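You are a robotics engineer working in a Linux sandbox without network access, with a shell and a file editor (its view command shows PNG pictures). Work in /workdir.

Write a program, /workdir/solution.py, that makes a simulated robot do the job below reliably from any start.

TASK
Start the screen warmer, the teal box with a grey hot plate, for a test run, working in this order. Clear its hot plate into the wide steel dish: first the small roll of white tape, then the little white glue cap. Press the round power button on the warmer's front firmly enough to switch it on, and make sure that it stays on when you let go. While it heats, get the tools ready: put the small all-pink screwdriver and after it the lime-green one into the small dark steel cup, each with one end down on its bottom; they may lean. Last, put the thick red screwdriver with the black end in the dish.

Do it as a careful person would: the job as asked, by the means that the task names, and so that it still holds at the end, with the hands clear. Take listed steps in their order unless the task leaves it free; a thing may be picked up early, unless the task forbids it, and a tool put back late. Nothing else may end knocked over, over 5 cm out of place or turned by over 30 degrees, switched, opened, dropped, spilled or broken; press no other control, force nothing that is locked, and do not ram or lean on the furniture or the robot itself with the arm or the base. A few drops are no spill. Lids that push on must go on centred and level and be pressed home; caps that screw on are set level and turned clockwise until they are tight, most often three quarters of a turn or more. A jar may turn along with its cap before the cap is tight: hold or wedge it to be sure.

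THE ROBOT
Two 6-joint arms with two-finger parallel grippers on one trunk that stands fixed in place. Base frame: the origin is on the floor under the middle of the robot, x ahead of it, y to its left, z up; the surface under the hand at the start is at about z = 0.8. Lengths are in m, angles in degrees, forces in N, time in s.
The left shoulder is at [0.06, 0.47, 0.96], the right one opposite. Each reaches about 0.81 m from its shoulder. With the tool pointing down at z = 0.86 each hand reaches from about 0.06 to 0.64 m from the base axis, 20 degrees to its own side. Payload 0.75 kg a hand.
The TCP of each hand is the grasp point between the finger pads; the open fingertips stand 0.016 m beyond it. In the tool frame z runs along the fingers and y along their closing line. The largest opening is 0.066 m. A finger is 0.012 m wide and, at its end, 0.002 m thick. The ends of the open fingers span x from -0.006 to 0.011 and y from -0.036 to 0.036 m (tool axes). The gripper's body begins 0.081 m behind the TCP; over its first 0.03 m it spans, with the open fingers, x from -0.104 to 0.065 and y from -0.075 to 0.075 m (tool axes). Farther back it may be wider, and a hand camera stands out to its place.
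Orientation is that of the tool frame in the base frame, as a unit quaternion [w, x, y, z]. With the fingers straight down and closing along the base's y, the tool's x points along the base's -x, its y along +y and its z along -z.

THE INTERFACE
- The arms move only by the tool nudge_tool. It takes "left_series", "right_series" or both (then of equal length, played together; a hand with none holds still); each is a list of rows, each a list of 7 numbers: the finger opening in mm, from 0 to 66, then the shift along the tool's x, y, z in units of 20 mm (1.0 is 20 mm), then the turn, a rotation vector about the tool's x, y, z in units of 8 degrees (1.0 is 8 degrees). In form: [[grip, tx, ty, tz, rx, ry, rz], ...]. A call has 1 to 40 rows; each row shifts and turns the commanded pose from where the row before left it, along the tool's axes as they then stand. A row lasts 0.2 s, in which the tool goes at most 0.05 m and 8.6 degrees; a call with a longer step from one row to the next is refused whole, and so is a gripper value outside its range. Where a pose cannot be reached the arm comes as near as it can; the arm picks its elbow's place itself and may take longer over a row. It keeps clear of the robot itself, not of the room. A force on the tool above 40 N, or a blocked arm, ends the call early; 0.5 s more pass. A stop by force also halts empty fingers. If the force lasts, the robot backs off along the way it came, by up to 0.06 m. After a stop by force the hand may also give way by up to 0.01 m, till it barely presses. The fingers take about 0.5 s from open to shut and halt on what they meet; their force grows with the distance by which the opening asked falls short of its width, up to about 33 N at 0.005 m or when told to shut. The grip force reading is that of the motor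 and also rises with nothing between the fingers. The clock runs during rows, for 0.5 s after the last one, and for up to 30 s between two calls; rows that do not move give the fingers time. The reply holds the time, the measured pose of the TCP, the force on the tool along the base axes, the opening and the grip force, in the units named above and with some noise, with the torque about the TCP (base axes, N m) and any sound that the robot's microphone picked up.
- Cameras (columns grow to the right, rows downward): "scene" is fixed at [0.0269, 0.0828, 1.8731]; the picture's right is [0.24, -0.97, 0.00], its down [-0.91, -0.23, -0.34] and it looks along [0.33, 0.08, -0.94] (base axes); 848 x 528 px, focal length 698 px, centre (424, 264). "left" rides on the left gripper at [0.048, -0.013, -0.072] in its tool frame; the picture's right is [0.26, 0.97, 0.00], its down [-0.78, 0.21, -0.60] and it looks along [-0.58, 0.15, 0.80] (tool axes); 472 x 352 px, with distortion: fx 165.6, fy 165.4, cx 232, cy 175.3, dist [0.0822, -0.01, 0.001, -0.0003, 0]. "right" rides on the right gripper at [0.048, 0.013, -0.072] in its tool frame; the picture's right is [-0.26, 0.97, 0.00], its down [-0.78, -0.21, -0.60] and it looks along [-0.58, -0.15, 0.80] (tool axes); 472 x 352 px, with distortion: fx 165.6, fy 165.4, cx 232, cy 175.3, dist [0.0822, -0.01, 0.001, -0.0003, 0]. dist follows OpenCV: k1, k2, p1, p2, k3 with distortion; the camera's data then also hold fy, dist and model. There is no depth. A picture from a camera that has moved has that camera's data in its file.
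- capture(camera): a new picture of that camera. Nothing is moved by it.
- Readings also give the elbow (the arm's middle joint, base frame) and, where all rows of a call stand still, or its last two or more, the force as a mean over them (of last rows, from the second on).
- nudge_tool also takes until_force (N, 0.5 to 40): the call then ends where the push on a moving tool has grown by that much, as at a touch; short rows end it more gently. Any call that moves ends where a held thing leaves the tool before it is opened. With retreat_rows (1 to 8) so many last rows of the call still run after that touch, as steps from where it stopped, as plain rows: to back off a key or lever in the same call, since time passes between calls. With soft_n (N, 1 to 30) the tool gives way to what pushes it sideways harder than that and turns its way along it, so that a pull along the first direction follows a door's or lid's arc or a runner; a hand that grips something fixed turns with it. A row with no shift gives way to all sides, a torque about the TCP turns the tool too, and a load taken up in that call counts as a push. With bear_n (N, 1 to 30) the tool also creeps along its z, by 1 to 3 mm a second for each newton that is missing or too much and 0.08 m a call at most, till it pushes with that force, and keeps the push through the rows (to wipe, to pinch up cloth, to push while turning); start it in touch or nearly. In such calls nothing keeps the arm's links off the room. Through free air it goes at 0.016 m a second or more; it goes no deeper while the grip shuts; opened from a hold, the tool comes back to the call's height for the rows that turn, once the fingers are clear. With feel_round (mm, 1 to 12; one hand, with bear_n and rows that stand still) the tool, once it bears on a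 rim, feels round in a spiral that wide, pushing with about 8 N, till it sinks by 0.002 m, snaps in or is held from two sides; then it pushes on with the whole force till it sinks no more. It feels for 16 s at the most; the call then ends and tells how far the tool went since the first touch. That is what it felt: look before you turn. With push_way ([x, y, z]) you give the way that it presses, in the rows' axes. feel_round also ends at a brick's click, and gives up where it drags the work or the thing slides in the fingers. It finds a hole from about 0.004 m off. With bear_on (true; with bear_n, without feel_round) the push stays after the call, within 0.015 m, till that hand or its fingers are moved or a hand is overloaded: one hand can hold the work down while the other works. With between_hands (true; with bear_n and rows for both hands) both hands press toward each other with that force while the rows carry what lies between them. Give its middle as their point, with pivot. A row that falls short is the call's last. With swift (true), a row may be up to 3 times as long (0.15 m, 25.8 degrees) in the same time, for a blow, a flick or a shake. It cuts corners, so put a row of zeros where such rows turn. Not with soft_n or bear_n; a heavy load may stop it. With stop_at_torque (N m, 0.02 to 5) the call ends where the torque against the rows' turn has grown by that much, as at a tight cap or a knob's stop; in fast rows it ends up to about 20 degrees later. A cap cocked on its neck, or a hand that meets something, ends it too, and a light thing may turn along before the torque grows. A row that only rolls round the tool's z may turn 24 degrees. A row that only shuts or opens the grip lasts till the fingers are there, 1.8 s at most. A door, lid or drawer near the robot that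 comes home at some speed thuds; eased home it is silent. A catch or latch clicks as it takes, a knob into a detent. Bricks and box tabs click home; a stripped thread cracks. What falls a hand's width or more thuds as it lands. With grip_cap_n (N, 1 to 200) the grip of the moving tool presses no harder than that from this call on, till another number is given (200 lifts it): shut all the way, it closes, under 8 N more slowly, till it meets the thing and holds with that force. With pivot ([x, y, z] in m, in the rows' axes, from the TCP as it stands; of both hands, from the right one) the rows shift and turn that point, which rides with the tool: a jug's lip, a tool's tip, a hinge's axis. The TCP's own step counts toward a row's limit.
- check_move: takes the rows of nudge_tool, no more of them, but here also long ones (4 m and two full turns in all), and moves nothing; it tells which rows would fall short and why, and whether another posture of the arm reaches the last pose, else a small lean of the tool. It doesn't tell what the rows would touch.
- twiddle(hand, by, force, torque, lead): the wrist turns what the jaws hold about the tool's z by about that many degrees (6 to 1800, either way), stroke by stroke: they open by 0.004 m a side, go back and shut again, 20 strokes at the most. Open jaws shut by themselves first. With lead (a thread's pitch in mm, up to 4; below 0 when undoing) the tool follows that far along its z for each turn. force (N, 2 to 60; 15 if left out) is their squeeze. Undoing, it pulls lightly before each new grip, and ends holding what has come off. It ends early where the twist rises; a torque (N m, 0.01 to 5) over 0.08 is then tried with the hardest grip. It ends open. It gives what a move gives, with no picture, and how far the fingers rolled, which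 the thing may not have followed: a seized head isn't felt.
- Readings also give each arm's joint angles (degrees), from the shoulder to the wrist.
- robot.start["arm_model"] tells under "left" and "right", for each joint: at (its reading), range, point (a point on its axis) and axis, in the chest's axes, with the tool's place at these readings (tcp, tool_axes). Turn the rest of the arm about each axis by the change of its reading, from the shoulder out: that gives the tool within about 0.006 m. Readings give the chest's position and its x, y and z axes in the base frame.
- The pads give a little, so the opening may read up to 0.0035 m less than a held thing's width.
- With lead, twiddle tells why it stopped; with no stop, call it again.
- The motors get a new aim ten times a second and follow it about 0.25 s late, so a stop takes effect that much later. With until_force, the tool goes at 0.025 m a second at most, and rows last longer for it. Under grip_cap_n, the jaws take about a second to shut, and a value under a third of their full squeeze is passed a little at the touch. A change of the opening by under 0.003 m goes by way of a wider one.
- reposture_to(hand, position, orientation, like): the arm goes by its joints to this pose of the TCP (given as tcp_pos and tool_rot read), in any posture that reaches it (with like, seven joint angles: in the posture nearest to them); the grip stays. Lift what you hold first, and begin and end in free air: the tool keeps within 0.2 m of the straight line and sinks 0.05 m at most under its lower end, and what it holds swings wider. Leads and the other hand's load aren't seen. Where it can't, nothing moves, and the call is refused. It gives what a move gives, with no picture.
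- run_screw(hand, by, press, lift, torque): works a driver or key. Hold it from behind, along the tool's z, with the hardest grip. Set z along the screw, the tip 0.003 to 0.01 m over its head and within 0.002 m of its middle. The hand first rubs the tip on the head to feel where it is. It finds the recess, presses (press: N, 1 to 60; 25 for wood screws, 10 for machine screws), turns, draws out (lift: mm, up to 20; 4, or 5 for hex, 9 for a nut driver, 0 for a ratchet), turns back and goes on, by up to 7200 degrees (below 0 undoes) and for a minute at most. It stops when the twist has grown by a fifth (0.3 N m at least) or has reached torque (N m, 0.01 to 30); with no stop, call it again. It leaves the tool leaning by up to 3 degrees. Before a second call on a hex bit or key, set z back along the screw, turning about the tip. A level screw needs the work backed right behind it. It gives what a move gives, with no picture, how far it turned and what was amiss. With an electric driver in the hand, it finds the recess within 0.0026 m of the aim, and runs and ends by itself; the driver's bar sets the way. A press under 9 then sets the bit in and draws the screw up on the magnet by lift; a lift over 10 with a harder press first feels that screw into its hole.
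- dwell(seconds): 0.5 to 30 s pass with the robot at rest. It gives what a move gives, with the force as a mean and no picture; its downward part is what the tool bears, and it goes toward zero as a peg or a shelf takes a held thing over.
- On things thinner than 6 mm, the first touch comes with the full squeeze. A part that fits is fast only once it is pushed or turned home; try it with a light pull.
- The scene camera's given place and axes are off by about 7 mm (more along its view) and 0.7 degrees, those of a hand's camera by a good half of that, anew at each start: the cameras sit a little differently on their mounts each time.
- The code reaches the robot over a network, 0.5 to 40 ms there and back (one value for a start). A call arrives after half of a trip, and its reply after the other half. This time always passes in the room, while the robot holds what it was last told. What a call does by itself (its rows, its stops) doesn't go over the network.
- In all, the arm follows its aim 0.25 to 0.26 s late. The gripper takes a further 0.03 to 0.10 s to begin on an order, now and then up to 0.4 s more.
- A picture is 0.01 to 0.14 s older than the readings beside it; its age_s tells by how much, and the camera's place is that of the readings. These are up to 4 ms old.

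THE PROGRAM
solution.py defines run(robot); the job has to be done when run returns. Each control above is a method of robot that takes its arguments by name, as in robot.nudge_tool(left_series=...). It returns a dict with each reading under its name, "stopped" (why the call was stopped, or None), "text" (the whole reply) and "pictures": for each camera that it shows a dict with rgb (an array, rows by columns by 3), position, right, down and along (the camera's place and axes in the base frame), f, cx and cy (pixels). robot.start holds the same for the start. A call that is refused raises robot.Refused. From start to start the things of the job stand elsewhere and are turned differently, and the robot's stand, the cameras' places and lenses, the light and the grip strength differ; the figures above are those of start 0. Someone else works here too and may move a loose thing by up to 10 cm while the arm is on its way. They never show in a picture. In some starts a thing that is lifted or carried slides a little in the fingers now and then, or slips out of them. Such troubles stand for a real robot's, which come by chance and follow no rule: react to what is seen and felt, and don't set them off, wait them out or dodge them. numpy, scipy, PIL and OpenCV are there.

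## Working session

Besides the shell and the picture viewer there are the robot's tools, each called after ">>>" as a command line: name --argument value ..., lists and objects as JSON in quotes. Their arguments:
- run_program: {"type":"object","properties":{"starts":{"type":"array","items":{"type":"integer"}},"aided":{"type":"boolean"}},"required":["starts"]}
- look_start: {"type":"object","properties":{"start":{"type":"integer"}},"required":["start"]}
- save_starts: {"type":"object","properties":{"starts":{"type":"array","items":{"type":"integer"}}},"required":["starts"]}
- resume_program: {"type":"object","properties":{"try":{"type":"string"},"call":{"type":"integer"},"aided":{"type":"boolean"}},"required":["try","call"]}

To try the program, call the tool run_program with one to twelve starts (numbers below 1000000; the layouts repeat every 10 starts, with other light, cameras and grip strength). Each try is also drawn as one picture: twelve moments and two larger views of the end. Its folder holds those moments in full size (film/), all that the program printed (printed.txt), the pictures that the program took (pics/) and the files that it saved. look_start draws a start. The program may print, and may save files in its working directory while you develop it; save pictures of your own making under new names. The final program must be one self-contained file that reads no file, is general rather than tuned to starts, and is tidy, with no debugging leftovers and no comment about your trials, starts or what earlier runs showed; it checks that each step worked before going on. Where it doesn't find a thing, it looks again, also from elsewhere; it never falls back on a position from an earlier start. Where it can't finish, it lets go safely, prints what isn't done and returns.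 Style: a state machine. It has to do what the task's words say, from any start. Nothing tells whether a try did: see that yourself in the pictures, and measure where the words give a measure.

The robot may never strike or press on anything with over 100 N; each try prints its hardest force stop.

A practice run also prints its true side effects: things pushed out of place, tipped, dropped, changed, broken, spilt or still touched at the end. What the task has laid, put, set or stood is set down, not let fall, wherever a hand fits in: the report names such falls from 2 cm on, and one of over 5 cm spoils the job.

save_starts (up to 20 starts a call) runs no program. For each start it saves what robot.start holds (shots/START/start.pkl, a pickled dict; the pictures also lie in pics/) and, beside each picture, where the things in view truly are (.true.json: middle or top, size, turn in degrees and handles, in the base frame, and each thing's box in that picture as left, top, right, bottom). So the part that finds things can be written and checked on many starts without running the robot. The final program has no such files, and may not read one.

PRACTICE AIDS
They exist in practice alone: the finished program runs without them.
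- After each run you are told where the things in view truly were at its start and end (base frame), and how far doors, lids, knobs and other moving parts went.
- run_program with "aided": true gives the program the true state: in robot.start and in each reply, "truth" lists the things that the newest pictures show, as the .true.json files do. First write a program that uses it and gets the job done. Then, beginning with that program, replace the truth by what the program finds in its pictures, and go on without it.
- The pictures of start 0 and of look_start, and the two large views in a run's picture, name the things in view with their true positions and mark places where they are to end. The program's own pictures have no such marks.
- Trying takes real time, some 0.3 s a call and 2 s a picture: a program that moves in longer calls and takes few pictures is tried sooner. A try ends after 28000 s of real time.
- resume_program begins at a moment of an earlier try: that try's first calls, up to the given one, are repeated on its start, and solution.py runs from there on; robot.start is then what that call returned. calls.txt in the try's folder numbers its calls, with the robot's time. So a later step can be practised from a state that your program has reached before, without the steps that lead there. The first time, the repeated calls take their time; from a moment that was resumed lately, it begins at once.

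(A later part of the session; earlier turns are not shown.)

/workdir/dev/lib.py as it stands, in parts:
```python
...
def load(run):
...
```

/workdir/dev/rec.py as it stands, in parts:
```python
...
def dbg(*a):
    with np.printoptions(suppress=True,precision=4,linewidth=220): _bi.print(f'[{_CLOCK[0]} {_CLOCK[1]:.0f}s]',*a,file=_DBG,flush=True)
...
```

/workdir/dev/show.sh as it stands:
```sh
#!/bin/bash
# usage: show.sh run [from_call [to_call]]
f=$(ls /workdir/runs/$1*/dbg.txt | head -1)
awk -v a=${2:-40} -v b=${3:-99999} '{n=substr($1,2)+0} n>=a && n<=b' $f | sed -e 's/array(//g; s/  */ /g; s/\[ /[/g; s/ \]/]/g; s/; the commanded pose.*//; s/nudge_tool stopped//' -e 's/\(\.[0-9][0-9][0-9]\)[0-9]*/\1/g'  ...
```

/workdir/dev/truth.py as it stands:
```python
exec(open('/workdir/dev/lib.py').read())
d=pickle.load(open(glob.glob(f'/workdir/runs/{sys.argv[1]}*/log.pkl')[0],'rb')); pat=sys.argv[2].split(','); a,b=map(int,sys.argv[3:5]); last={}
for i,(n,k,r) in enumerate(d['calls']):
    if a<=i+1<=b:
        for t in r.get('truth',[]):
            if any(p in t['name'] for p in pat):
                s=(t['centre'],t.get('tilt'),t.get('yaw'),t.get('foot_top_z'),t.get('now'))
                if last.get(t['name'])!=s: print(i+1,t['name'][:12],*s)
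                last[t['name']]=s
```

```bash
cd /workdir && python3 dev/ends.py 019; for s in 217 218; do echo == $s; n=$(grep -n "PUT lime" runs/019_start$s/dbg.txt | head -1 | sed 's/.*\[\([0-9]*\) .*/\1/'); bash dev/show.sh 019_start$s $((n-8)) $((n+75)) 'viewpoint|moved|gone\?|step|steel cup|steel dish|pink' | head -60; done
```

```text
019_start216 233:green*[3,8,-9] 279:red*[9,-6,-15]
     tape r20 z0.821 cap r35 z0.825 pink r15 z0.843 green r14 z0.845 red r32 z0.835 | moved dish 1 cup 0 warmer 0
019_start217 114:tape*[27,23,0] 225:pink[6,-1,1] 225:green*[-52,-1,-50] 290:green*[6,1,-10] 336:red*[3,-4,-7]
     tape r45 z0.821 cap r33 z0.825 pink r14 z0.843 green r14 z0.845 red r22 z0.835 | moved dish 4 cup 0 warmer 0
019_start218 130:tape*[-3,-8,0] 245:green*[10,7,0] 301:pink[0,4,1] 301:green*[6,9,-11] 346:red*[6,-7,-12]
     tape r25 z0.821 cap r31 z0.825 pink r16 z0.843 green r14 z0.845 red r30 z0.836 | moved dish 2 cup 1 warmer 0
019_start219 273:pink[1,-4,0] 273:green*[9,-3,-11] 324:red*[4,0,-15]
     tape r20 z0.821 cap r31 z0.825 pink r14 z0.842 green r14 z0.845 red r25 z0.835 | moved dish 0 cup 0 warmer 1
019_start223 118:tape*[9,9,0] 229:pink[2,-3,1] 229:green*[10,-5,-8] 269:red*[10,-5,-10]
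     tape r29 z0.821 cap r25 z0.825 pink r15 z0.843 green r14 z0.845 red r27 z0.835 | moved dish 1 cup 0 warmer 0
019_start231 80:tape*[0,0,-8] 239:pink[-5,-1,1] 239:green*[-9,7,-9] 287:red*[-1,-9,-17]
     tape r23 z0.821 cap r32 z0.825 pink r14 z0.843 green r14 z0.846 red r27 z0.835 | moved dish 0 cup 0 warmer 0
== 217
[206 503s] touch [0.024 0.134 0.272] [-0.2 -0.7 6.5]
[208 505s] gripped 0.009 0.013 23.4
[209 508s] ===== CARRY lime-green screwdriver
[210 508s] load lime-green screwdriver 0.62 0.6 [0.782 0.840] [-1.066 0.920 3.419 0.091 -8.299 1.304] 71
[214 518s] ===== PUT lime-green screwdriver
[214 518s] replan 1.14 [-13.747 2.765 -98.882 13.077 -0.02]
[216 528s] load lime-green screwdriver 0.65 0.65 [0.824 0.823] [-1.617 0.050 -0.152 0. 0.283 0.198] 74
[222 537s] touch [-0.560 -0.200 -3.239] [3.8 0.3 8.3]
[223 538s] eased [-0.874 0.082 -3.232] [0.8 1. 0.]
[228 546s] ===== CHECK lime-green screwdriver
[235 556s] CHECK missing ['lime-green screwdriver']
[241 578s] CHECK missing ['lime-green screwdriver']
[245 590s] CHECK missing ['lime-green screwdriver']
[245 590s] ===== RECOVER lime-green screwdriver
[250 598s] ===== NEXT lime-green screwdriver
[251 598s] ===== FIND lime-green screwdriver
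[256 608s] match lime-green screwdriver on None 0.55 ([0.371, 0.050, 0.806]), [0.28, -0.96, -0.01])) [84, 85, 86]
[256 608s] match lime-green screwdriver on screen warmer 0.0 None [84, 85, 86]
[261 619s] match lime-green screwdriver on None 0.59 ([0.371, 0.050, 0.806]), [0.27, -0.96, -0.01])) [85, 87, 88, 89]
[261 619s] ===== PICK lime-green screwdriver
[261 619s] plans [1.25 1.34 0.88 1.08]
[261 619s] grasp [31.385 70.341 0.515] place [-8.920 -14.075 98.376 28.457 -19.836]
[267 655s] follow lime-green screwdriver 0.62 [0.100 -1.033 -0.182] 90
[269 657s] follow lime-green screwdriver 0.66 [0.089 0.431 0.055] 91
[272 662s] touch [0.294 1.271 -1.226] [-8.4 -11.8 3.7]
[274 664s] gripped 0.009 0.013 22.9
[275 667s] ===== CARRY lime-green screwdriver
[276 667s] load lime-green screwdriver 0.63 0.65 [0.839 0.850] [-2.124 -0.746 -0.708 0. -1.894 -0.320] 92
[279 669s] ===== PUT lime-green screwdriver
[279 669s] replan 0.79 [-8.687 -14.184 98.508 28.580 -20.189]
[281 678s] load lime-green screwdriver 0.63 0.64 [0.808 0.849] [-2.169 0.550 2.182 -0.030 -4.454 -0.435] 95
[288 688s] touch [-0.305 0.924 -1.247] [2.8 4.7 6.5]
== 218
[225 535s] touch [0.344 -0.225 -1.172] [0.6 -3.6 5.9]
[227 538s] gripped 0.009 0.013 23.6
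[228 540s] ===== CARRY lime-green screwdriver
[229 540s] load lime-green screwdriver 0.64 0.66 [0.830 0.861] [-0.770 0.567 3.166 0.037 -4.026 0.530] 78
[232 546s] ===== PUT lime-green screwdriver
[232 546s] replan 0.7 [-12.182 -11.684 -13.513 22.053 -1.263]
[234 551s] load lime-green screwdriver 0.61 0.65 [0.797 0.893] [0.445 0.749 4.361 0.005 -6.755 0.082] 81
[242 562s] touch [-1.498 -0.327 -3.539] [3.2 -2.3 8.]
[243 563s] eased [-1.156 -0.554 -3.33] [-0.4 2.5 -2.1]
[248 570s] ===== CHECK lime-green screwdriver
[255 584s] CHECK missing ['lime-green screwdriver']
[259 596s] CHECK missing ['lime-green screwdriver']
[263 603s] in place lime-green screwdriver 0.58 [1.460 2.59 4.571]
[263 603s] CHECK missing ['lime-green screwdriver']
[263 603s] ===== RECOVER lime-green screwdriver
[268 611s] ===== NEXT lime-green screwdriver
[269 611s] ===== FIND lime-green screwdriver
[274 622s] in place lime-green screwdriver 0.57 [0.186 0.354 -0.065]
[274 622s] ===== PICK lime-green screwdriver
[274 622s] plans [1.16 1.25 1.76 1.86]
[274 622s] grasp [33.211 78.066 16.833] place [-11.306 -13.231 -12.432 21.162 16.658]
[279 651s] follow lime-green screwdriver 0.56 [0.429 -0.611 -0.200] 94
[281 653s] follow lime-green screwdriver 0.55 [0.447 -0.127 -0.154] 95
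[283 657s] touch [0.014 -0.211 -1.030] [2.2 -4. 5.3]
[285 660s] gripped 0.009 0.013 24.5
[286 662s] ===== CARRY lime-green screwdriver
[287 662s] load lime-green screwdriver 0.33 0.38 [0.216 0.221] [-5.502 -0.028 0.628 0. -1.868 0.634] 96
[290 669s] ===== PUT lime-green screwdriver
[290 669s] replan 0.85 [-10.977 -13.367 -11.260 21.051 12.583]
[292 678s] load lime-green screwdriver 0.2 0.31 [0.16 0.181] [15.071 0.093 -50.045 0.469 -68.051 0.645] 99
[299 687s] touch [-0.352 -0.638 -0.766] [-6.7 12.1 3.3]
[304 696s] ===== CHECK lime-green screwdriver
```

```bash
cd /workdir && python3 dev/truth.py 019_start217 "green screwdriver,pink screwdriver,rinse cup" 200 230; echo; python3 dev/truth.py 019_start218 "green screwdriver,pink screwdriver,rinse cup" 232 304; bash dev/show.sh 019_start217 214 236 'viewpoint' ; cat dev/src/06*.py
```

```text
200 steel rinse  [0.439, 0.065, 0.826] 0 -119.0 [0.8, 0.852] None
200 green screwd [0.383, 0.239, 0.807] 93 -144.0 [0.798, 0.816] None
202 pink screwdr [0.439, 0.079, 0.843] 139 93.0 [0.8, 0.885] None
208 green screwd [0.383, 0.239, 0.807] 93 -145.0 [0.798, 0.816] None
209 green screwd [0.382, 0.239, 0.84] 93 -146.0 [0.831, 0.849] None
211 green screwd [0.359, 0.085, 0.981] 94 24.0 [0.971, 0.991] None
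212 green screwd [0.374, 0.079, 0.88] 89 -46.0 [0.873, 0.887] None
213 green screwd [0.374, 0.079, 0.88] 89 -45.0 [0.873, 0.887] None
214 green screwd [0.374, 0.079, 0.88] 89 -44.0 [0.873, 0.887] None
215 green screwd [0.438, 0.054, 0.925] 167 -99.0 [0.871, 0.98] None
218 green screwd [0.437, 0.054, 0.928] 167 -99.0 [0.873, 0.982] None
219 green screwd [0.431, 0.056, 0.897] 167 -99.0 [0.842, 0.951] None
220 green screwd [0.431, 0.054, 0.897] 167 -99.0 [0.843, 0.952] None
221 pink screwdr [0.44, 0.079, 0.843] 139 91.0 [0.8, 0.885] None
221 green screwd [0.428, 0.055, 0.872] 167 -99.0 [0.818, 0.927] None
222 pink screwdr [0.44, 0.079, 0.842] 139 91.0 [0.8, 0.884] None
222 green screwd [0.424, 0.056, 0.857] 167 -99.0 [0.803, 0.912] None
223 pink screwdr [0.44, 0.079, 0.842] 138 90.0 [0.8, 0.884] None
223 green screwd [0.425, 0.056, 0.857] 167 -99.0 [0.803, 0.912] None
225 pink screwdr [0.446, 0.078, 0.843] 139 112.0 [0.8, 0.885] None
225 green screwd [0.373, 0.055, 0.807] 92 -167.0 [0.796, 0.818] None

232 pink screwdr [0.396, 0.131, 0.842] 139 16.0 [0.8, 0.885] None
232 steel rinse  [0.383, 0.126, 0.826] 0 -5.0 [0.8, 0.852] None
232 green screwd [0.363, 0.192, 0.891] 137 -11.0 [0.847, 0.935] None
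233 green screwd [0.404, 0.122, 0.922] 161 -14.0 [0.869, 0.976] None
237 green screwd [0.404, 0.122, 0.924] 161 -14.0 [0.87, 0.977] None
238 green screwd [0.402, 0.115, 0.899] 161 -14.0 [0.845, 0.953] None
239 green screwd [0.4, 0.117, 0.893] 161 -15.0 [0.84, 0.947] None
240 green screwd [0.4, 0.117, 0.897] 161 -14.0 [0.843, 0.95] None
241 green screwd [0.397, 0.112, 0.872] 161 -15.0 [0.818, 0.925] None
242 pink screwdr [0.396, 0.13, 0.842] 139 16.0 [0.8, 0.885] None
242 green screwd [0.394, 0.11, 0.856] 161 -15.0 [0.802, 0.909] None
244 pink screwdr [0.396, 0.131, 0.842] 139 16.0 [0.8, 0.885] None
244 green screwd [0.393, 0.11, 0.856] 161 -15.0 [0.802, 0.909] None
245 green screwd [0.403, 0.117, 0.856] 120 -87.0 [0.821, 0.891] None
285 green screwd [0.402, 0.116, 0.856] 121 -68.0 [0.82, 0.892] None
286 pink screwdr [0.395, 0.131, 0.842] 139 15.0 [0.8, 0.884] None
286 steel rinse  [0.382, 0.126, 0.826] 0 -6.0 [0.8, 0.852] None
286 green screwd [0.401, 0.117, 0.888] 121 -68.0 [0.852, 0.923] None
288 green screwd [0.421, 0.183, 0.92] 90 81.0 [0.91, 0.929] None
291 green screwd [0.4, 0.123, 0.926] 161 -50.0 [0.871, 0.98] None
293 green screwd [0.4, 0.124, 0.926] 161 -50.0 [0.871, 0.98] None
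294 green screwd [0.399, 0.124, 0.925] 160 -50.0 [0.871, 0.98] None
295 green screwd [0.398, 0.123, 0.927] 160 -50.0 [0.873, 0.982] None
296 green screwd [0.394, 0.117, 0.9] 160 -50.0 [0.846, 0.955] None
297 green screwd [0.394, 0.117, 0.899] 160 -50.0 [0.845, 0.954] None
298 green screwd [0.391, 0.115, 0.872] 160 -50.0 [0.818, 0.926] None
299 green screwd [0.388, 0.11, 0.856] 160 -50.0 [0.801, 0.91] None
301 pink screwdr [0.395, 0.135, 0.843] 139 18.0 [0.8, 0.885] None
301 green screwd [0.394, 0.119, 0.845] 138 -74.0 [0.799, 0.891] None
[214 518s] follow steel cup 0.6 [0.265 -1.904 0.836] 72
[214 518s] ===== PUT lime-green screwdriver
[214 518s] replan 1.14 [-13.747 2.765 -98.882 13.077 -0.02]
[215 528s] moved left [0.434 0.049 0.968] [-0.858 -0.253 1.793 -0.295 0.063 -0.444]
[216 528s] load lime-green screwdriver 0.65 0.65 [0.824 0.823] [-1.617 0.050 -0.152 0. 0.283 0.198] 74
[218 529s] step [-0.427 0.079 -0.947] [-11.4 6.7 -5.3]
[219 531s] step [0.867 -1.739 0.947] [2.1 0.2 4.]
[220 532s] step [0.147 0.454 0.519] [-13.7 10.6 -1.1]
[221 534s] step [-0.876 0.373 -0.069] [3.4 -0.6 5.6]
[222 537s] touch [-0.560 -0.200 -3.239] [3.8 0.3 8.3]
[223 538s] eased [-0.874 0.082 -3.232] [0.8 1. 0.]
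[228 546s] ===== CHECK lime-green screwdriver
[229 549s] moved left [0.433 0.081 0.916] [-0.293 1.008 -4.540 0.143 0.112 -0.345]
[233 556s] moved left [0.357 0.053 0.898] [1.523 -2.533 1.979 -0.180 -0.366 -0.086]
[235 556s] match steel cup on None 0.48 ([0.436, 0.064, 0.823]), [0., 0., 1.])) [76, 77, 78]
[235 556s] in place steel cup 0.48 [-0.770 -0.376 2.632]
[235 556s] match pink screwdriver on steel cup 0.42 ([0.445, 0.094, 0.852]), [-0.1 , 0.46, 0.88])) [76, 77]
[235 556s] in place pink screwdriver 0.57 [7.320 -0.088 0.291]
[235 556s] match lime-green screwdriver on steel cup 0.0 None [76, 77]
[235 556s] CHECK missing ['lime-green screwdriver']
# ------------------------------------------------------------------------------ shapes

# Ranges of hue (degrees), saturation and value.
COLOURS = {
    "lime": ((58, 105), (0.3, 2), (0.15, 2)),
    "orange": ((0, 28), (0.62, 2), (0.2, 2)),
    "red": ((-15, 18), (0.52, 2), (0.15, 2)),
    "pink": ((-32, 8), (0.2, 0.62), (0.3, 2)),
    "teal": ((172, 215), (0.3, 2), (0.08, 0.55)),
    "white": ((-360, 360), (-1, 0.22), (0.42, 2)),
    "black": ((-360, 360), (-1, 0.4), (-1, 0.3)),
}


def circle(radius, spacing):
    """Evenly spread outward directions for points on a circle."""
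    count = int(np.clip(2 * np.pi * radius / spacing, 8, 64))
    return level(np.arange(count) * 2 * np.pi / count)


def along(start, end, spacing):
    """The middles of equal pieces of a stretch."""
    count = max(int(round(abs(end - start) / spacing)), 1)
    return start + (np.arange(count) + 0.5) * (end - start) / count


def box_distance(excess):
    """Signed distance from a box, given by how far a point lies beyond each pair of faces."""
    return np.linalg.norm(np.maximum(excess, 0), axis=-1) + np.minimum(excess.max(axis=-1), 0)


class Shape:
    """How a thing looks: marks where pictures of it show an edge or a colour.

    A mark holds a point, a direction or weight, and the normals of the two faces of which
    one has to be turned to the camera. The origin is the thing's middle. The x axis of a
    round thing is turned to each camera, so that its outline stays at the same marks.
    """

    round = True
    slender = False
    colour = None
    probe = np.zeros(3)

    def __init__(self, name, least_merit, radius, length):
        self.name = name
        self.least_merit = least_merit
        self.radius = radius
        self.length = length
        self.size = max(radius, length / 2)
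        self.marks = {}
        ring = radius * circle(radius, 30 * MM)
        self.hull = np.concatenate([ring - length / 2 * UP, ring + length / 2 * UP])

    def depth_below(self, lean):
        return self.length / 2

    def mark(self, cue, points, values, normal, other_normal=None):
        columns = (points, values, normal, normal if other_normal is None else other_normal)
        marks = np.stack(np.broadcast_arrays(*columns), axis=-2).reshape(-1, 4, 3)
        self.marks[cue] = np.concatenate([self.marks.get(cue, marks[:0]), marks])

    def mark_ring(self, height, radius, outward, facing):
        """A circular edge between a wall that faces out (1) or in (-1) and an end face."""
        out = circle(radius, 3 * MM)
        points = radius * out + height * UP
        self.mark("edge", points, np.cross(UP, out), outward * out, facing * UP)


class Solid(Shape):
    """A solid of revolution, from its sections: (length in mm, radius in mm, colour)."""

    def __init__(self, name, least_merit, colour, sections):
        lengths, radii, colours = zip(*sections)
        super().__init__(name, least_merit, max(radii) * MM, sum(lengths) * MM)
        self.colour = colour
        self.slender = self.length > 6 * self.radius
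        self.radii = np.array(radii) * MM
        self.ends = np.cumsum((0,) + lengths) * MM - self.length / 2
        middles = (self.ends[:-1] + self.ends[1:]) / 2
        self.balance = np.average(middles, weights=self.radii**2 * lengths)
        leans = 90 * DEG + span(15 * DEG, 0.25 * DEG)
        self.lying = leans[np.argmin(self.depth_below(leans) + self.balance * np.cos(leans))]
        self.spine = np.linspace(-0.5, 0.5, 12)[:, None] * self.length * UP
        front, side = np.eye(3)[:2]
        for start, end, radius, tint in zip(self.ends, self.ends[1:], self.radii, colours):
            if radius > 2 * MM:
                outline = along(start, end, 3 * MM)[:, None, None] * UP
                self.mark("edge", outline + [radius * side, -radius * side], UP, front)
            if tint:
                middle = along(start, end, 4 * MM)[:, None, None] * UP
                inside = radius * level(np.array([-40, 0, 40]) * DEG)
                neutral = tint in ("white", "black")
                self.mark(tint, middle + inside, 2.0 if neutral else 1.0, front)
                if not neutral:
                    beside = (radius + 4 * MM) * side
                    self.mark(tint, middle + [beside, -beside], -1.5, front)
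        around = np.r_[0, self.radii, 0]
        for height, below, above in zip(self.ends, around, around[1:]):
            if abs(below - above) > 1.6 * MM:
                self.mark_ring(height, max(below, above), 1, np.sign(below - above))
        self.skin = np.concatenate([
            radius * circle(radius, 7 * MM) + height * UP
            for start, end, radius in zip(self.ends, self.ends[1:], self.radii)
            for height in np.linspace(start, end, int((end - start) / (8 * MM)) + 2)
        ])

    def radius_at(self, height):
        return self.radii[np.searchsorted(self.ends[1:-1], height)]

    def depth_below(self, lean):
        """How far the lowest point lies under the middle when the axis leans so."""
        lean = np.asarray(lean)[..., None]
        ends = np.maximum(-self.ends[:-1] * np.cos(lean), -self.ends[1:] * np.cos(lean))
        return np.max(ends + self.radii * np.abs(np.sin(lean)), axis=-1)

    def distance(self, points):
        """How far points, given in the thing's own frame, are from it."""
        height = points[..., 2]
        across = np.hypot(points[..., 0], points[..., 1]) - self.radius_at(height)
        return box_distance(np.stack([across, np.abs(height) - self.length / 2], axis=-1))


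class Roll(Solid):
    """A white roll, whose upper rim gleams."""

    def __init__(self, name, least_merit, height, radius, bore):
        super().__init__(name, least_merit, "white", [(height, radius, None)])
        rim, out = (radius + bore) / 2 * MM, circle(self.radius, 4 * MM)
        self.probe = rim * np.eye(3)[1]
        for end in (-1, 1):
            face = end * self.length / 2 * UP
            self.mark_ring(face[2], bore * MM, 0, end)
            self.mark("gleam", face + rim * out, 1.0, end * UP)
            self.mark("gleam", face + (rim - 5 * MM) * out, -0.5, end * UP)
            self.mark("gleam", face + (rim + 5 * MM) * out, -0.5, end * UP)


class Cap(Solid):
    """A white cone on a flange. The fingers take the flange, as the cone would shoot out."""

    def __init__(self, name, least_merit, height, flange, foot, top):
        sections = [(0.2 * height, flange, None)]
        sections += [(0.4 * height, radius, None) for radius in ((3 * foot + top) / 4, top)]
        super().__init__(name, least_merit, "white", sections)
        self.balance = -0.25 * self.length
        self.marks = {}
        self.probe = self.length / 2 * UP
        front, side = np.eye(3)[:2]
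        for way in (side, -side):
            low, high = foot * MM * way - self.probe + 3 * MM * UP, top * MM * way + self.probe
            outline = np.linspace(low, high, 9)[1:]
            self.mark("edge", outline, unit(high - low), front)
            self.mark("gleam", outline[1::3] + 3.5 * MM * way, -0.5, front)
        middle = np.linspace(-0.3, 0.4, 3)[:, None] * self.length * UP
        self.mark("gleam", middle + top * MM * front, 0.7, front)
        out = circle(top * MM, 1.5 * MM)
        self.mark("edge", top * MM * out + self.probe, np.cross(UP, out), out, UP)
        self.mark("gleam", 0.5 * top * MM * out + self.probe, 1.0, UP - 0.2 * front)
        self.mark("gleam", 2.5 * top * MM * out + self.probe, -1.5, UP - 0.2 * front)
        out = circle(self.radius, 3 * MM)
        ring = (flange - 0.6) * MM * out - self.probe
        self.mark("edge", ring, np.cross(UP, out), out, -UP)
        self.mark("edge", ring + 3 * MM * UP, np.cross(UP, out), out + 0.6 * UP)


class Vessel(Shape):
    """A round, open vessel with a sloping wall; the measures are in mm.

    The leans, in degrees, are those at which a screwdriver may rest in it.
    """

    WALL = 1.5 * MM

    def __init__(self, name, least_merit, height, rim, floor_height, floor, leans):
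        super().__init__(name, least_merit, rim * MM, height * MM)
        self.leans = np.array(leans) * DEG
        self.floor_radius = floor * MM
        self.floor = floor_height * MM - self.length / 2
        self.mark_ring(self.length / 2, self.radius, 0, 1)
        # The floor's edge shows only where the camera sees it over the near part of the rim.
        out = circle(self.floor_radius, 3 * MM)
        edge = self.floor_radius * out + self.floor * UP
        to_rim = np.sqrt(self.radius**2 - edge[:, 1:2] ** 2) - edge[:, :1]
        over_rim = to_rim * UP - (self.length / 2 - self.floor) * level(0.0)
        self.mark("edge", edge, np.cross(UP, out), over_rim)

    def near_wall(self, pose, camera):
        """Convex pieces of the part of the wall that hides the inside from the camera."""
        out = level(np.arange(25) * 15 * DEG)
        rim = carry(pose, self.radius * out + self.length / 2 * UP)
        foot = carry(pose, self.floor_radius * out - self.length / 2 * UP)
        outside = np.cross(np.diff(rim, axis=0), (rim - foot)[1:])
        hiding = np.flatnonzero(np.sum(outside * (camera - rim[1:]), axis=1) > 0)
        return [np.vstack([rim[i : i + 2], foot[i : i + 2]]) for i in hiding]

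    def distance(self, points):
        """How far points, given in the vessel's own frame, are from its wall."""
        outward = np.hypot(points[..., 0], points[..., 1]) - self.floor_radius
        upward = points[..., 2] - self.floor
        flare, rise = self.radius - self.WALL - self.floor_radius, self.length / 2 - self.floor
        share = np.clip((outward * flare + upward * rise) / (flare**2 + rise**2), -0.2, 1)
        return np.hypot(outward - share * flare, upward - share * rise) - self.WALL

    def room_inside(self, points):
        """Like distance, but negative for points that are outside and below the rim."""
        upward = (points[..., 2] - self.floor) / (self.length / 2 - self.floor)
        wall = self.floor_radius + upward * (self.radius - self.floor_radius)
        outside = (np.hypot(points[..., 0], points[..., 1]) > wall) & (upward < 1)
        return np.where(outside, -1, 1) * self.distance(points) - 2 * self.WALL * outside


class Warmer(Shape):
    """A teal box under a grey plate. Its x axis points out of a long side."""

    round = False
    colour = "white"
    BODY = np.array([75, 110, 42]) * MM
    PLATE = np.array([70, 104, 42]) * MM
    probe = BODY * UP

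    def __init__(self, name, least_merit):
        super().__init__(name, least_merit, np.hypot(*self.BODY[:2]), 2 * self.BODY[2])
        self.floor = self.BODY[2]
        self.hull = box_corners(np.outer(self.BODY, (-1, 1)))
        for out in level(np.arange(4) * np.pi / 2):
            side = np.cross(UP, out)
            reach = np.abs(side) @ self.PLATE - 8 * MM
            line = along(-reach, reach, 8 * MM)[:, None] * side
            edge = line + (out + UP) * self.PLATE
            self.mark("edge", edge, side, UP)
            self.mark("white", edge - 8 * MM * out, 1.0, UP)
            self.mark("white", edge + 5 * MM * out, -1.0, UP)
            for height in (-25 * MM, 25 * MM):
                self.mark("teal", line[::2] + out * self.BODY + height * UP, 1.0, out - 0.2 * UP)

    def distance(self, points):
        return box_distance(np.abs(points) - self.BODY)


class Button(Shape):
    """A black disc in a grey bezel on a teal wall.

    Its z axis points out of the wall and its x axis down; the display lies to its left.
    """

    STANDOFF = 5 * MM
    DISPLAY = np.column_stack(grid(np.arange(-7, 4), np.arange(-73, -36), -5)) * MM

    def __init__(self, name, least_merit):
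        super().__init__(name, least_merit, 8.5 * MM, 0.0)
        self.mark_ring(0.0, 6.5 * MM, 0, 1)
        self.mark_ring(-2 * MM, self.radius, 0, 1)
        out = circle(self.radius, 4 * MM)
        self.mark("teal", 14 * MM * out - 4 * MM * UP, 1.0, UP)
        self.mark("teal", 6 * MM * out, -1.0, UP)


WARMER = Warmer("screen warmer", 0.45)
BUTTON = Button("power button", 0.5)
DISH = Vessel("steel dish", 0.3, 42, 75.5, 14, 63, leans=(72, 80, 88, 92, 100, 108))
CUP = Vessel("steel cup", 0.29, 52, 32.5, 4, 24.5, leans=(15, 30, 45))
TAPE = Roll("tape roll", 0.35, height=14, radius=16.5, bore=14)
CAP = Cap("glue cap", 0.35, height=22, flange=6.3, foot=4.9, top=2.9)
# The screwdrivers' sections run from the tip to the rear end.
PINK = Solid("pink screwdriver", 0.38, "pink", [
    (9.5, 1, None), (9, 2.2, None), (13, 3.6, "pink"), (16, 6.2, "pink"), (20.5, 4.7, "pink"),
    (15.5, 6.2, "pink"), (18.5, 4.7, "pink"), (8.5, 8, "pink"),
])
GREEN = Solid("lime-green screwdriver", 0.36, "lime", [
    (20, 1, None), (13.5, 4.5, None), (40.5, 6.7, "lime"), (34, 5.3, "lime"), (9.5, 10.3, "orange"),
])
RED = Solid("red screwdriver", 0.28, "red", [
    (18.5, 1.3, None), (13, 4.6, "white"), (7, 2.2, None), (6, 8.4, "white"), (20, 7.2, "red"),
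    (60.5, 8.4, "red"), (4, 8.2, "white"), (9, 8.7, "black"),
])
```

```bash
cd /workdir && cat > dev/cups.py <<'E'
# usage: cups.py RUNGLOB ; planned and true poses of the screwdrivers as they are let go in the cup
import re,glob,sys,pickle,os,numpy as np
for d in sorted(glob.glob(f'/workdir/runs/{sys.argv[1]}*')):
    if not os.path.exists(d+'/dbg.txt'): continue
    try: log=pickle.load(open(d+'/log.pkl','rb'))
    except Exception: continue
    who=None; plan=None; out=[]
    for l in open(d+'/dbg.txt'):
        m=re.search(r'===== (\w+) (\w+)',l)
        if m: st,who=m.groups()
        if 'replan' in l: plan=list(map(float,re.findall(r'-?\d+\.\d*',l.split('replan')[1])))
        if ' touch ' in l and st=='PUT' and who in('pink','lime'):
            n=int(l[1:].split()[0]); c,x,y,h,lean,roll=plan; u=np.array([np.cos(np.radians(h)),np.sin(np.radians(h))]); v=np.array([-u[1],u[0]])
            s=f'{who} {c:.1f} h{h:.0f} l{lean:.0f} back{-(x*u[0]+y*u[1]):.0f} c{x*v[0]+y*v[1]:.0f}'
            def tr(name,i):
                for j in range(i,0,-1):
                    for t in log['calls'][j-1][2].get('truth',[]):
                        if t['name']==name: return t
            name={'pink':'pink screwdriver','lime':'green screwdriver'}[who]; t=tr(name,n)
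            if t:
                cup=np.array(tr('steel rinse cup',n)['centre']); h=np.radians(t['yaw']); le=np.radians(180-t['tilt']); u=np.array([np.cos(h),np.sin(h)]); v=np.array([-u[1],u[0]])
                p=(np.array(t['centre'])-cup)[:2]*1000-55*np.sin(le)*u; e=tr(name,min(n+8,len(log['calls'])))
                s+=f' (true l{np.degrees(le):.0f} b{-p@u:.0f} c{p@v:.0f} > z{e["centre"][2]:.3f})'
            out.append(s)
    print(d.split('/')[-1][:3]+d.split('start')[-1].rjust(4),' | '.join(out))
E
python3 dev/cups.py '01[4-9]'
```

```text
014  21 
014  26 
014  28 
014  30 
014  47 
014  55 
015  26 pink 0.3 h6 l35 back17 c-0 (true l34 b17 c-2 > z0.842) | lime 0.8 h37 l22 back9 c14 (true l23 b14 c17 > z0.845)
015  30 pink 0.3 h8 l35 back17 c-0 (true l36 b17 c0 > z0.843) | lime 0.8 h30 l20 back8 c15 (true l20 b5 c12 > z0.845)
015  62 pink 0.4 h43 l35 back16 c4 (true l35 b21 c5 > z0.842) | lime 0.9 h73 l22 back9 c15 (true l22 b17 c19 > z0.845)
015  73 pink 0.3 h19 l35 back17 c-0 (true l35 b19 c-5 > z0.842) | lime 0.7 h-12 l21 back9 c-14 (true l21 b6 c-12 > z0.845)
015  84 pink 0.5 h80 l35 back16 c4 (true l35 b18 c4 > z0.842) | lime 1.1 h-85 l19 back7 c-15 (true l20 b6 c-13 > z0.845)
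015  99 pink 0.3 h19 l35 back17 c-0 (true l35 b16 c-2 > z0.842) | lime 0.6 h-16 l29 back13 c-11 (true l28 b12 c-10 > z0.845)
016 101 
016 102 pink 0.4 h42 l35 back16 c5 (true l35 b18 c-6 > z0.843) | lime 0.9 h69 l21 back8 c15 (true l15 b-7 c2 > z0.845)
016 103 pink 0.3 h19 l35 back17 c-0 (true l35 b16 c-5 > z0.843) | lime 1.2 h-12 l25 back13 c-10 (true l25 b13 c14 > z0.846)
016 104 pink 0.6 h68 l35 back16 c6 (true l38 b48 c2 > z0.843) | lime 1.0 h-96 l25 back11 c-13 (true l25 b13 c-15 > z0.845)
016 105 pink 0.3 h11 l35 back17 c0 (true l30 b10 c-1 > z0.843) | lime 0.8 h-24 l20 back8 c-15 (true l20 b12 c-17 > z0.845)
017 201 
017 203 pink 0.3 h22 l35 back17 c-1 | lime 0.8 h55 l20 back8 c15
017 206 pink 0.3 h7 l35 back17 c0 | lime 0.7 h-9 l21 back8 c-15
018 201 pink 0.5 h76 l35 back17 c3 (true l35 b16 c1 > z0.842) | lime 0.9 h51 l27 back12 c-12 (true l27 b9 c-11 > z0.845)
018 210 pink 0.3 h3 l35 back17 c0 (true l36 b19 c0 > z0.842) | lime 0.7 h30 l21 back9 c14 (true l21 b7 c12 > z0.845)
018 212 pink 0.4 h44 l35 back16 c4 (true l36 b19 c4 > z0.843) | lime 0.9 h9 l16 back8 c-15 (true l16 b4 c-15 > z0.845)
018 214 pink 0.5 h80 l35 back16 c4 (true l35 b15 c1 > z0.843) | lime 1.0 h-101 l24 back10 c-13 (true l24 b9 c-12 > z0.845)
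018 215 pink 0.3 h8 l35 back17 c-0 (true l35 b16 c-1 > z0.843) | lime 0.7 h-24 l22 back9 c-14 (true l25 b15 c-14 > z0.845)
019 216 pink 0.3 h8 l35 back17 c-1 (true l34 b16 c1 > z0.842) | lime 0.7 h-22 l25 back11 c-13 (true l24 b7 c-10 > z0.845)
019 217 pink 0.5 h83 l35 back16 c4 (true l35 b18 c4 > z0.843) | lime 1.1 h-99 l13 back1 c-14 (true l13 b1 c-13 > z0.807) | lime 0.8 h99 l29 back13 c11 (true l29 b42 c-4 > z0.845)
019 218 pink 0.3 h17 l36 back17 c-0 (true l33 b16 c-6 > z0.842) | lime 0.7 h-14 l22 back9 c-14 (true l19 b3 c-13 > z0.856) | lime 0.8 h-11 l21 back8 c-15 (true l20 b3 c-6 > z0.845)
019 219 pink 0.3 h16 l35 back17 c0 (true l35 b18 c-1 > z0.842) | lime 0.8 h52 l20 back8 c15 (true l20 b9 c13 > z0.845)
019 223 pink 0.3 h29 l35 back16 c-5 (true l35 b19 c-6 > z0.842) | lime 0.7 h57 l26 back11 c13 (true l27 b11 c12 > z0.845)
019 231 pink 0.5 h75 l35 back17 c3 (true l35 b16 c4 > z0.842) | lime 1.0 h56 l21 back8 c-14 (true l20 b2 c-10 > z0.846)
```

```bash
cd /workdir && python3 - <<'E'
import pickle,glob,numpy as np
for f in sorted(glob.glob('/workdir/runs/01[589]*/log.pkl')):
    d=pickle.load(open(f,'rb')); cup=None; seq={'pink screwdriver':[], 'green screwdriver':[]}
    for i,(n,k,r) in enumerate(d['calls']):
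        for t in r.get('truth',[]):
            if t['name']=='steel rinse cup': cup=np.array(t['centre'])
        for t in r.get('truth',[]):
            if t['name'] in seq and cup is not None:
                p=(np.array(t['centre'])-cup)*1000
                if np.hypot(*p[:2])<25 and p[2]<20.5:
                    h=np.radians(t['yaw']); u=np.array([np.cos(h),np.sin(h)]); v=np.array([-u[1],u[0]])
                    s=f"h{t['yaw']:.0f} l{180-t['tilt']:.0f} a{p[:2]@u:.0f} c{p[:2]@v:.0f}"
                    if not seq[t['name']] or seq[t['name']][-1][1]!=s: seq[t['name']].append((i,s))
    P=seq['pink screwdriver']; G=seq['green screwdriver']
    first=[s for i,s in P if i<P[0][0]+25]
    print(f.split('/')[-2][-8:], 'pink rest:',first[-1],' end:',P[-1][1],' green:',G[-1][1])
E
cat dev/tplan.py; grep -n "def nominal" -A22 dev/*.py | head -40
```

```text
_start26 pink rest: h8 l42 a13 c-2  end: h2 l41 a13 c-4  green: h58 l42 a14 c-2
_start30 pink rest: h61 l41 a7 c-12  end: h67 l41 a2 c-14  green: h80 l42 a11 c-7
_start62 pink rest: h46 l41 a13 c-0  end: h31 l41 a13 c5  green: h85 l42 a14 c5
_start73 pink rest: h19 l41 a14 c0  end: h32 l41 a15 c1  green: h-62 l42 a11 c8
_start84 pink rest: h84 l42 a14 c-1  end: h99 l41 a13 c-9  green: h-142 l42 a10 c8
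_start99 pink rest: h-35 l42 a4 c14  end: h-39 l41 a2 c15  green: h-35 l42 a13 c1
start201 pink rest: h69 l42 a13 c5  end: h69 l41 a13 c7  green: h-7 l42 a11 c8
start210 pink rest: h59 l42 a6 c-13  end: h60 l41 a3 c-15  green: h78 l42 a10 c-9
start212 pink rest: h57 l41 a13 c-2  end: h49 l41 a15 c4  green: h-44 l42 a9 c10
start214 pink rest: h85 l41 a13 c-3  end: h91 l41 a13 c-7  green: h-137 l41 a13 c5
start215 pink rest: h-1 l41 a13 c3  end: h-3 l41 a12 c7  green: h2 l41 a10 c-10
start216 pink rest: h2 l41 a14 c4  end: h-4 l41 a12 c8  green: h-78 l42 a10 c9
start217 pink rest: h93 l41 a14 c-1  end: h100 l41 a11 c-9  green: h-53 l42 a-14 c1
start218 pink rest: h16 l41 a14 c1  end: h18 l41 a15 c5  green: h-74 l42 a10 c10
start219 pink rest: h20 l41 a14 c-1  end: h35 l41 a12 c-7  green: h80 l42 a13 c-2
start223 pink rest: h32 l42 a14 c-3  end: h34 l41 a14 c-7  green: h112 l42 a10 c-10
start231 pink rest: h79 l41 a14 c3  end: h62 l41 a9 c11  green: h42 l41 a14 c-1
exec(open('/workdir/dev/lib.py').read())
exec(open('/workdir/dev/pt.py').read())
import time
d,vs,rig=load('005')
def report(T):
    P=T.planner; tools,depth=T.grasp_poses(T.grasp[None]); held=T.held(tools,T.grasp[None]); st=T.place_stops(T.placement[None],held)[0]
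    def o(p): return f'tilt {180-lean_of(p)/DEG:.0f} zhead {heading_of(p[:3,2])/DEG:.0f} xhead {heading_of(-p[:3,0])/DEG:.0f} yslope {np.arcsin(p[2,1])/DEG:.0f} m {P.chain.margin(P.chain.inverse(p))/DEG:.0f}'
    print('   grasp s',round((T.grasp[0]+T.thing.length/2)*1e3),'ang',round(T.grasp[1]/DEG),'depth',(depth*1e3).round(1),o(tools[0]),'room',(P.room(tools,T.opening(GRASP_GAP),T.thing)*1e3).round(),end='')
    print('   place',(T.placement*[1e3,1e3,57.3,57.3,57.3]).round(),o(st[0]),'room',(P.room(st,T.opening(RELEASE_GAP),T.thing)*1e3).round(),'m',round((P.chain.margin(P.chain.inverse(st))/DEG).min()),end='')
    pl=T.placed(T.placement[None])[0,0]; sk=carry(pl,T.thing.skin)
    print('   wall',round(T.bench.distance(sk,[T.vessel])*1e3),'others',round(T.bench.distance(sk,P.others(T.thing,T.vessel))*1e3))
    return pl
if __name__=='__main__':
  for s in map(int,sys.argv[1:]):
    B=Bench(); B.poses=nominal(s); del B.poses[BUTTON]; print('start',s,B.middle(CUP))
    if s!=int(sys.argv[1]): B.poses.update(keep)
    for th,ve,side in [(TAPE,DISH,'left'),(CAP,DISH,'left'),(PINK,CUP,'right'),(GREEN,CUP,'left'),(RED,DISH,'left')][0 if s==int(sys.argv[1]) else 2:]:
        t=time.process_time(); Ts=[Transfer(Planner(rig.arms[side],B),th,ve,f) for f in (0,1)]; c=[T.plan() for T in Ts]; T=Ts[np.argmin(c)]; print(th.name,np.round(c,2),f'{time.process_time()-t:.1f}s',end='')
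        B.poses[th]=report(T)
    keep={k:B.poses[k] for k in (TAPE,CAP)}
dev/pt.py:4:def nominal(st):
dev/pt.py-5-    I=np.eye(3); cup=tab.truth(st%10)['steel rinse cup']['centre']
dev/pt.py-6-    return {WARMER:make_pose((0.39,0.65,0.842),rotation(np.pi*UP)),DISH:make_pose((0.595,-0.019,0.821),I),CUP:make_pose(cup,I),TAPE:make_pose((0.425,0.58,0.891),I),CAP:make_pose((0.355,0.58,0.895),I),
dev/pt.py-7-      PINK:rod(PINK,(0.498,-0.232,0.806),51,-97,1),GREEN:rod(GREEN,(0.383,0.239,0.807),54.5,36,3.2),RED:rod(RED,(0.499,0.164,0.808),63.5,-14,1),BUTTON:make_pose((0.309,0.57,0.837),axis_axes(np.pi,np.pi/2))}
dev/pt.py-8-def overlay(v,sh,P,n=236,r=None,gamma=0.8,col=(0,255,0)):
dev/pt.py-9-    p=P[:3,3]; u=v.project(p); r=r or max(sh.radius,sh.length/2)*1.4+0.008; k=r/v.pixel_size(p)
dev/pt.py-10-    M=np.array([[2*k/n,0,u[0]-k],[0,2*k/n,u[1]-k]])
dev/pt.py-11-    im=cv2.warpAffine(shown(v,gamma),M,(n,n),flags=cv2.INTER_CUBIC|cv2.WARP_INVERSE_MAP)
dev/pt.py-12-    cam=(v.position-p)@P[:3,:3]
dev/pt.py-13-    if sh.round:
dev/pt.py-14-        S=rotation(heading_of(cam)*UP); P=make_pose(p,P[:3,:3]@S); cam=cam@S
dev/pt.py-15-    m=sh.marks['edge']; f=np.maximum(*(np.sum(m[:,j]*(cam-m[:,0]),1) for j in(2,3)))>0
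dev/pt.py-16-    for q in (v.project(carry(P,m[f,0]))-M[:,2])/M[0,0]:
dev/pt.py-17-        if 0<=q[0]<n-1 and 0<=q[1]<n-1: im[int(q[1]):int(q[1])+2,int(q[0]):int(q[0])+2]=col
dev/pt.py-18-    return im
```

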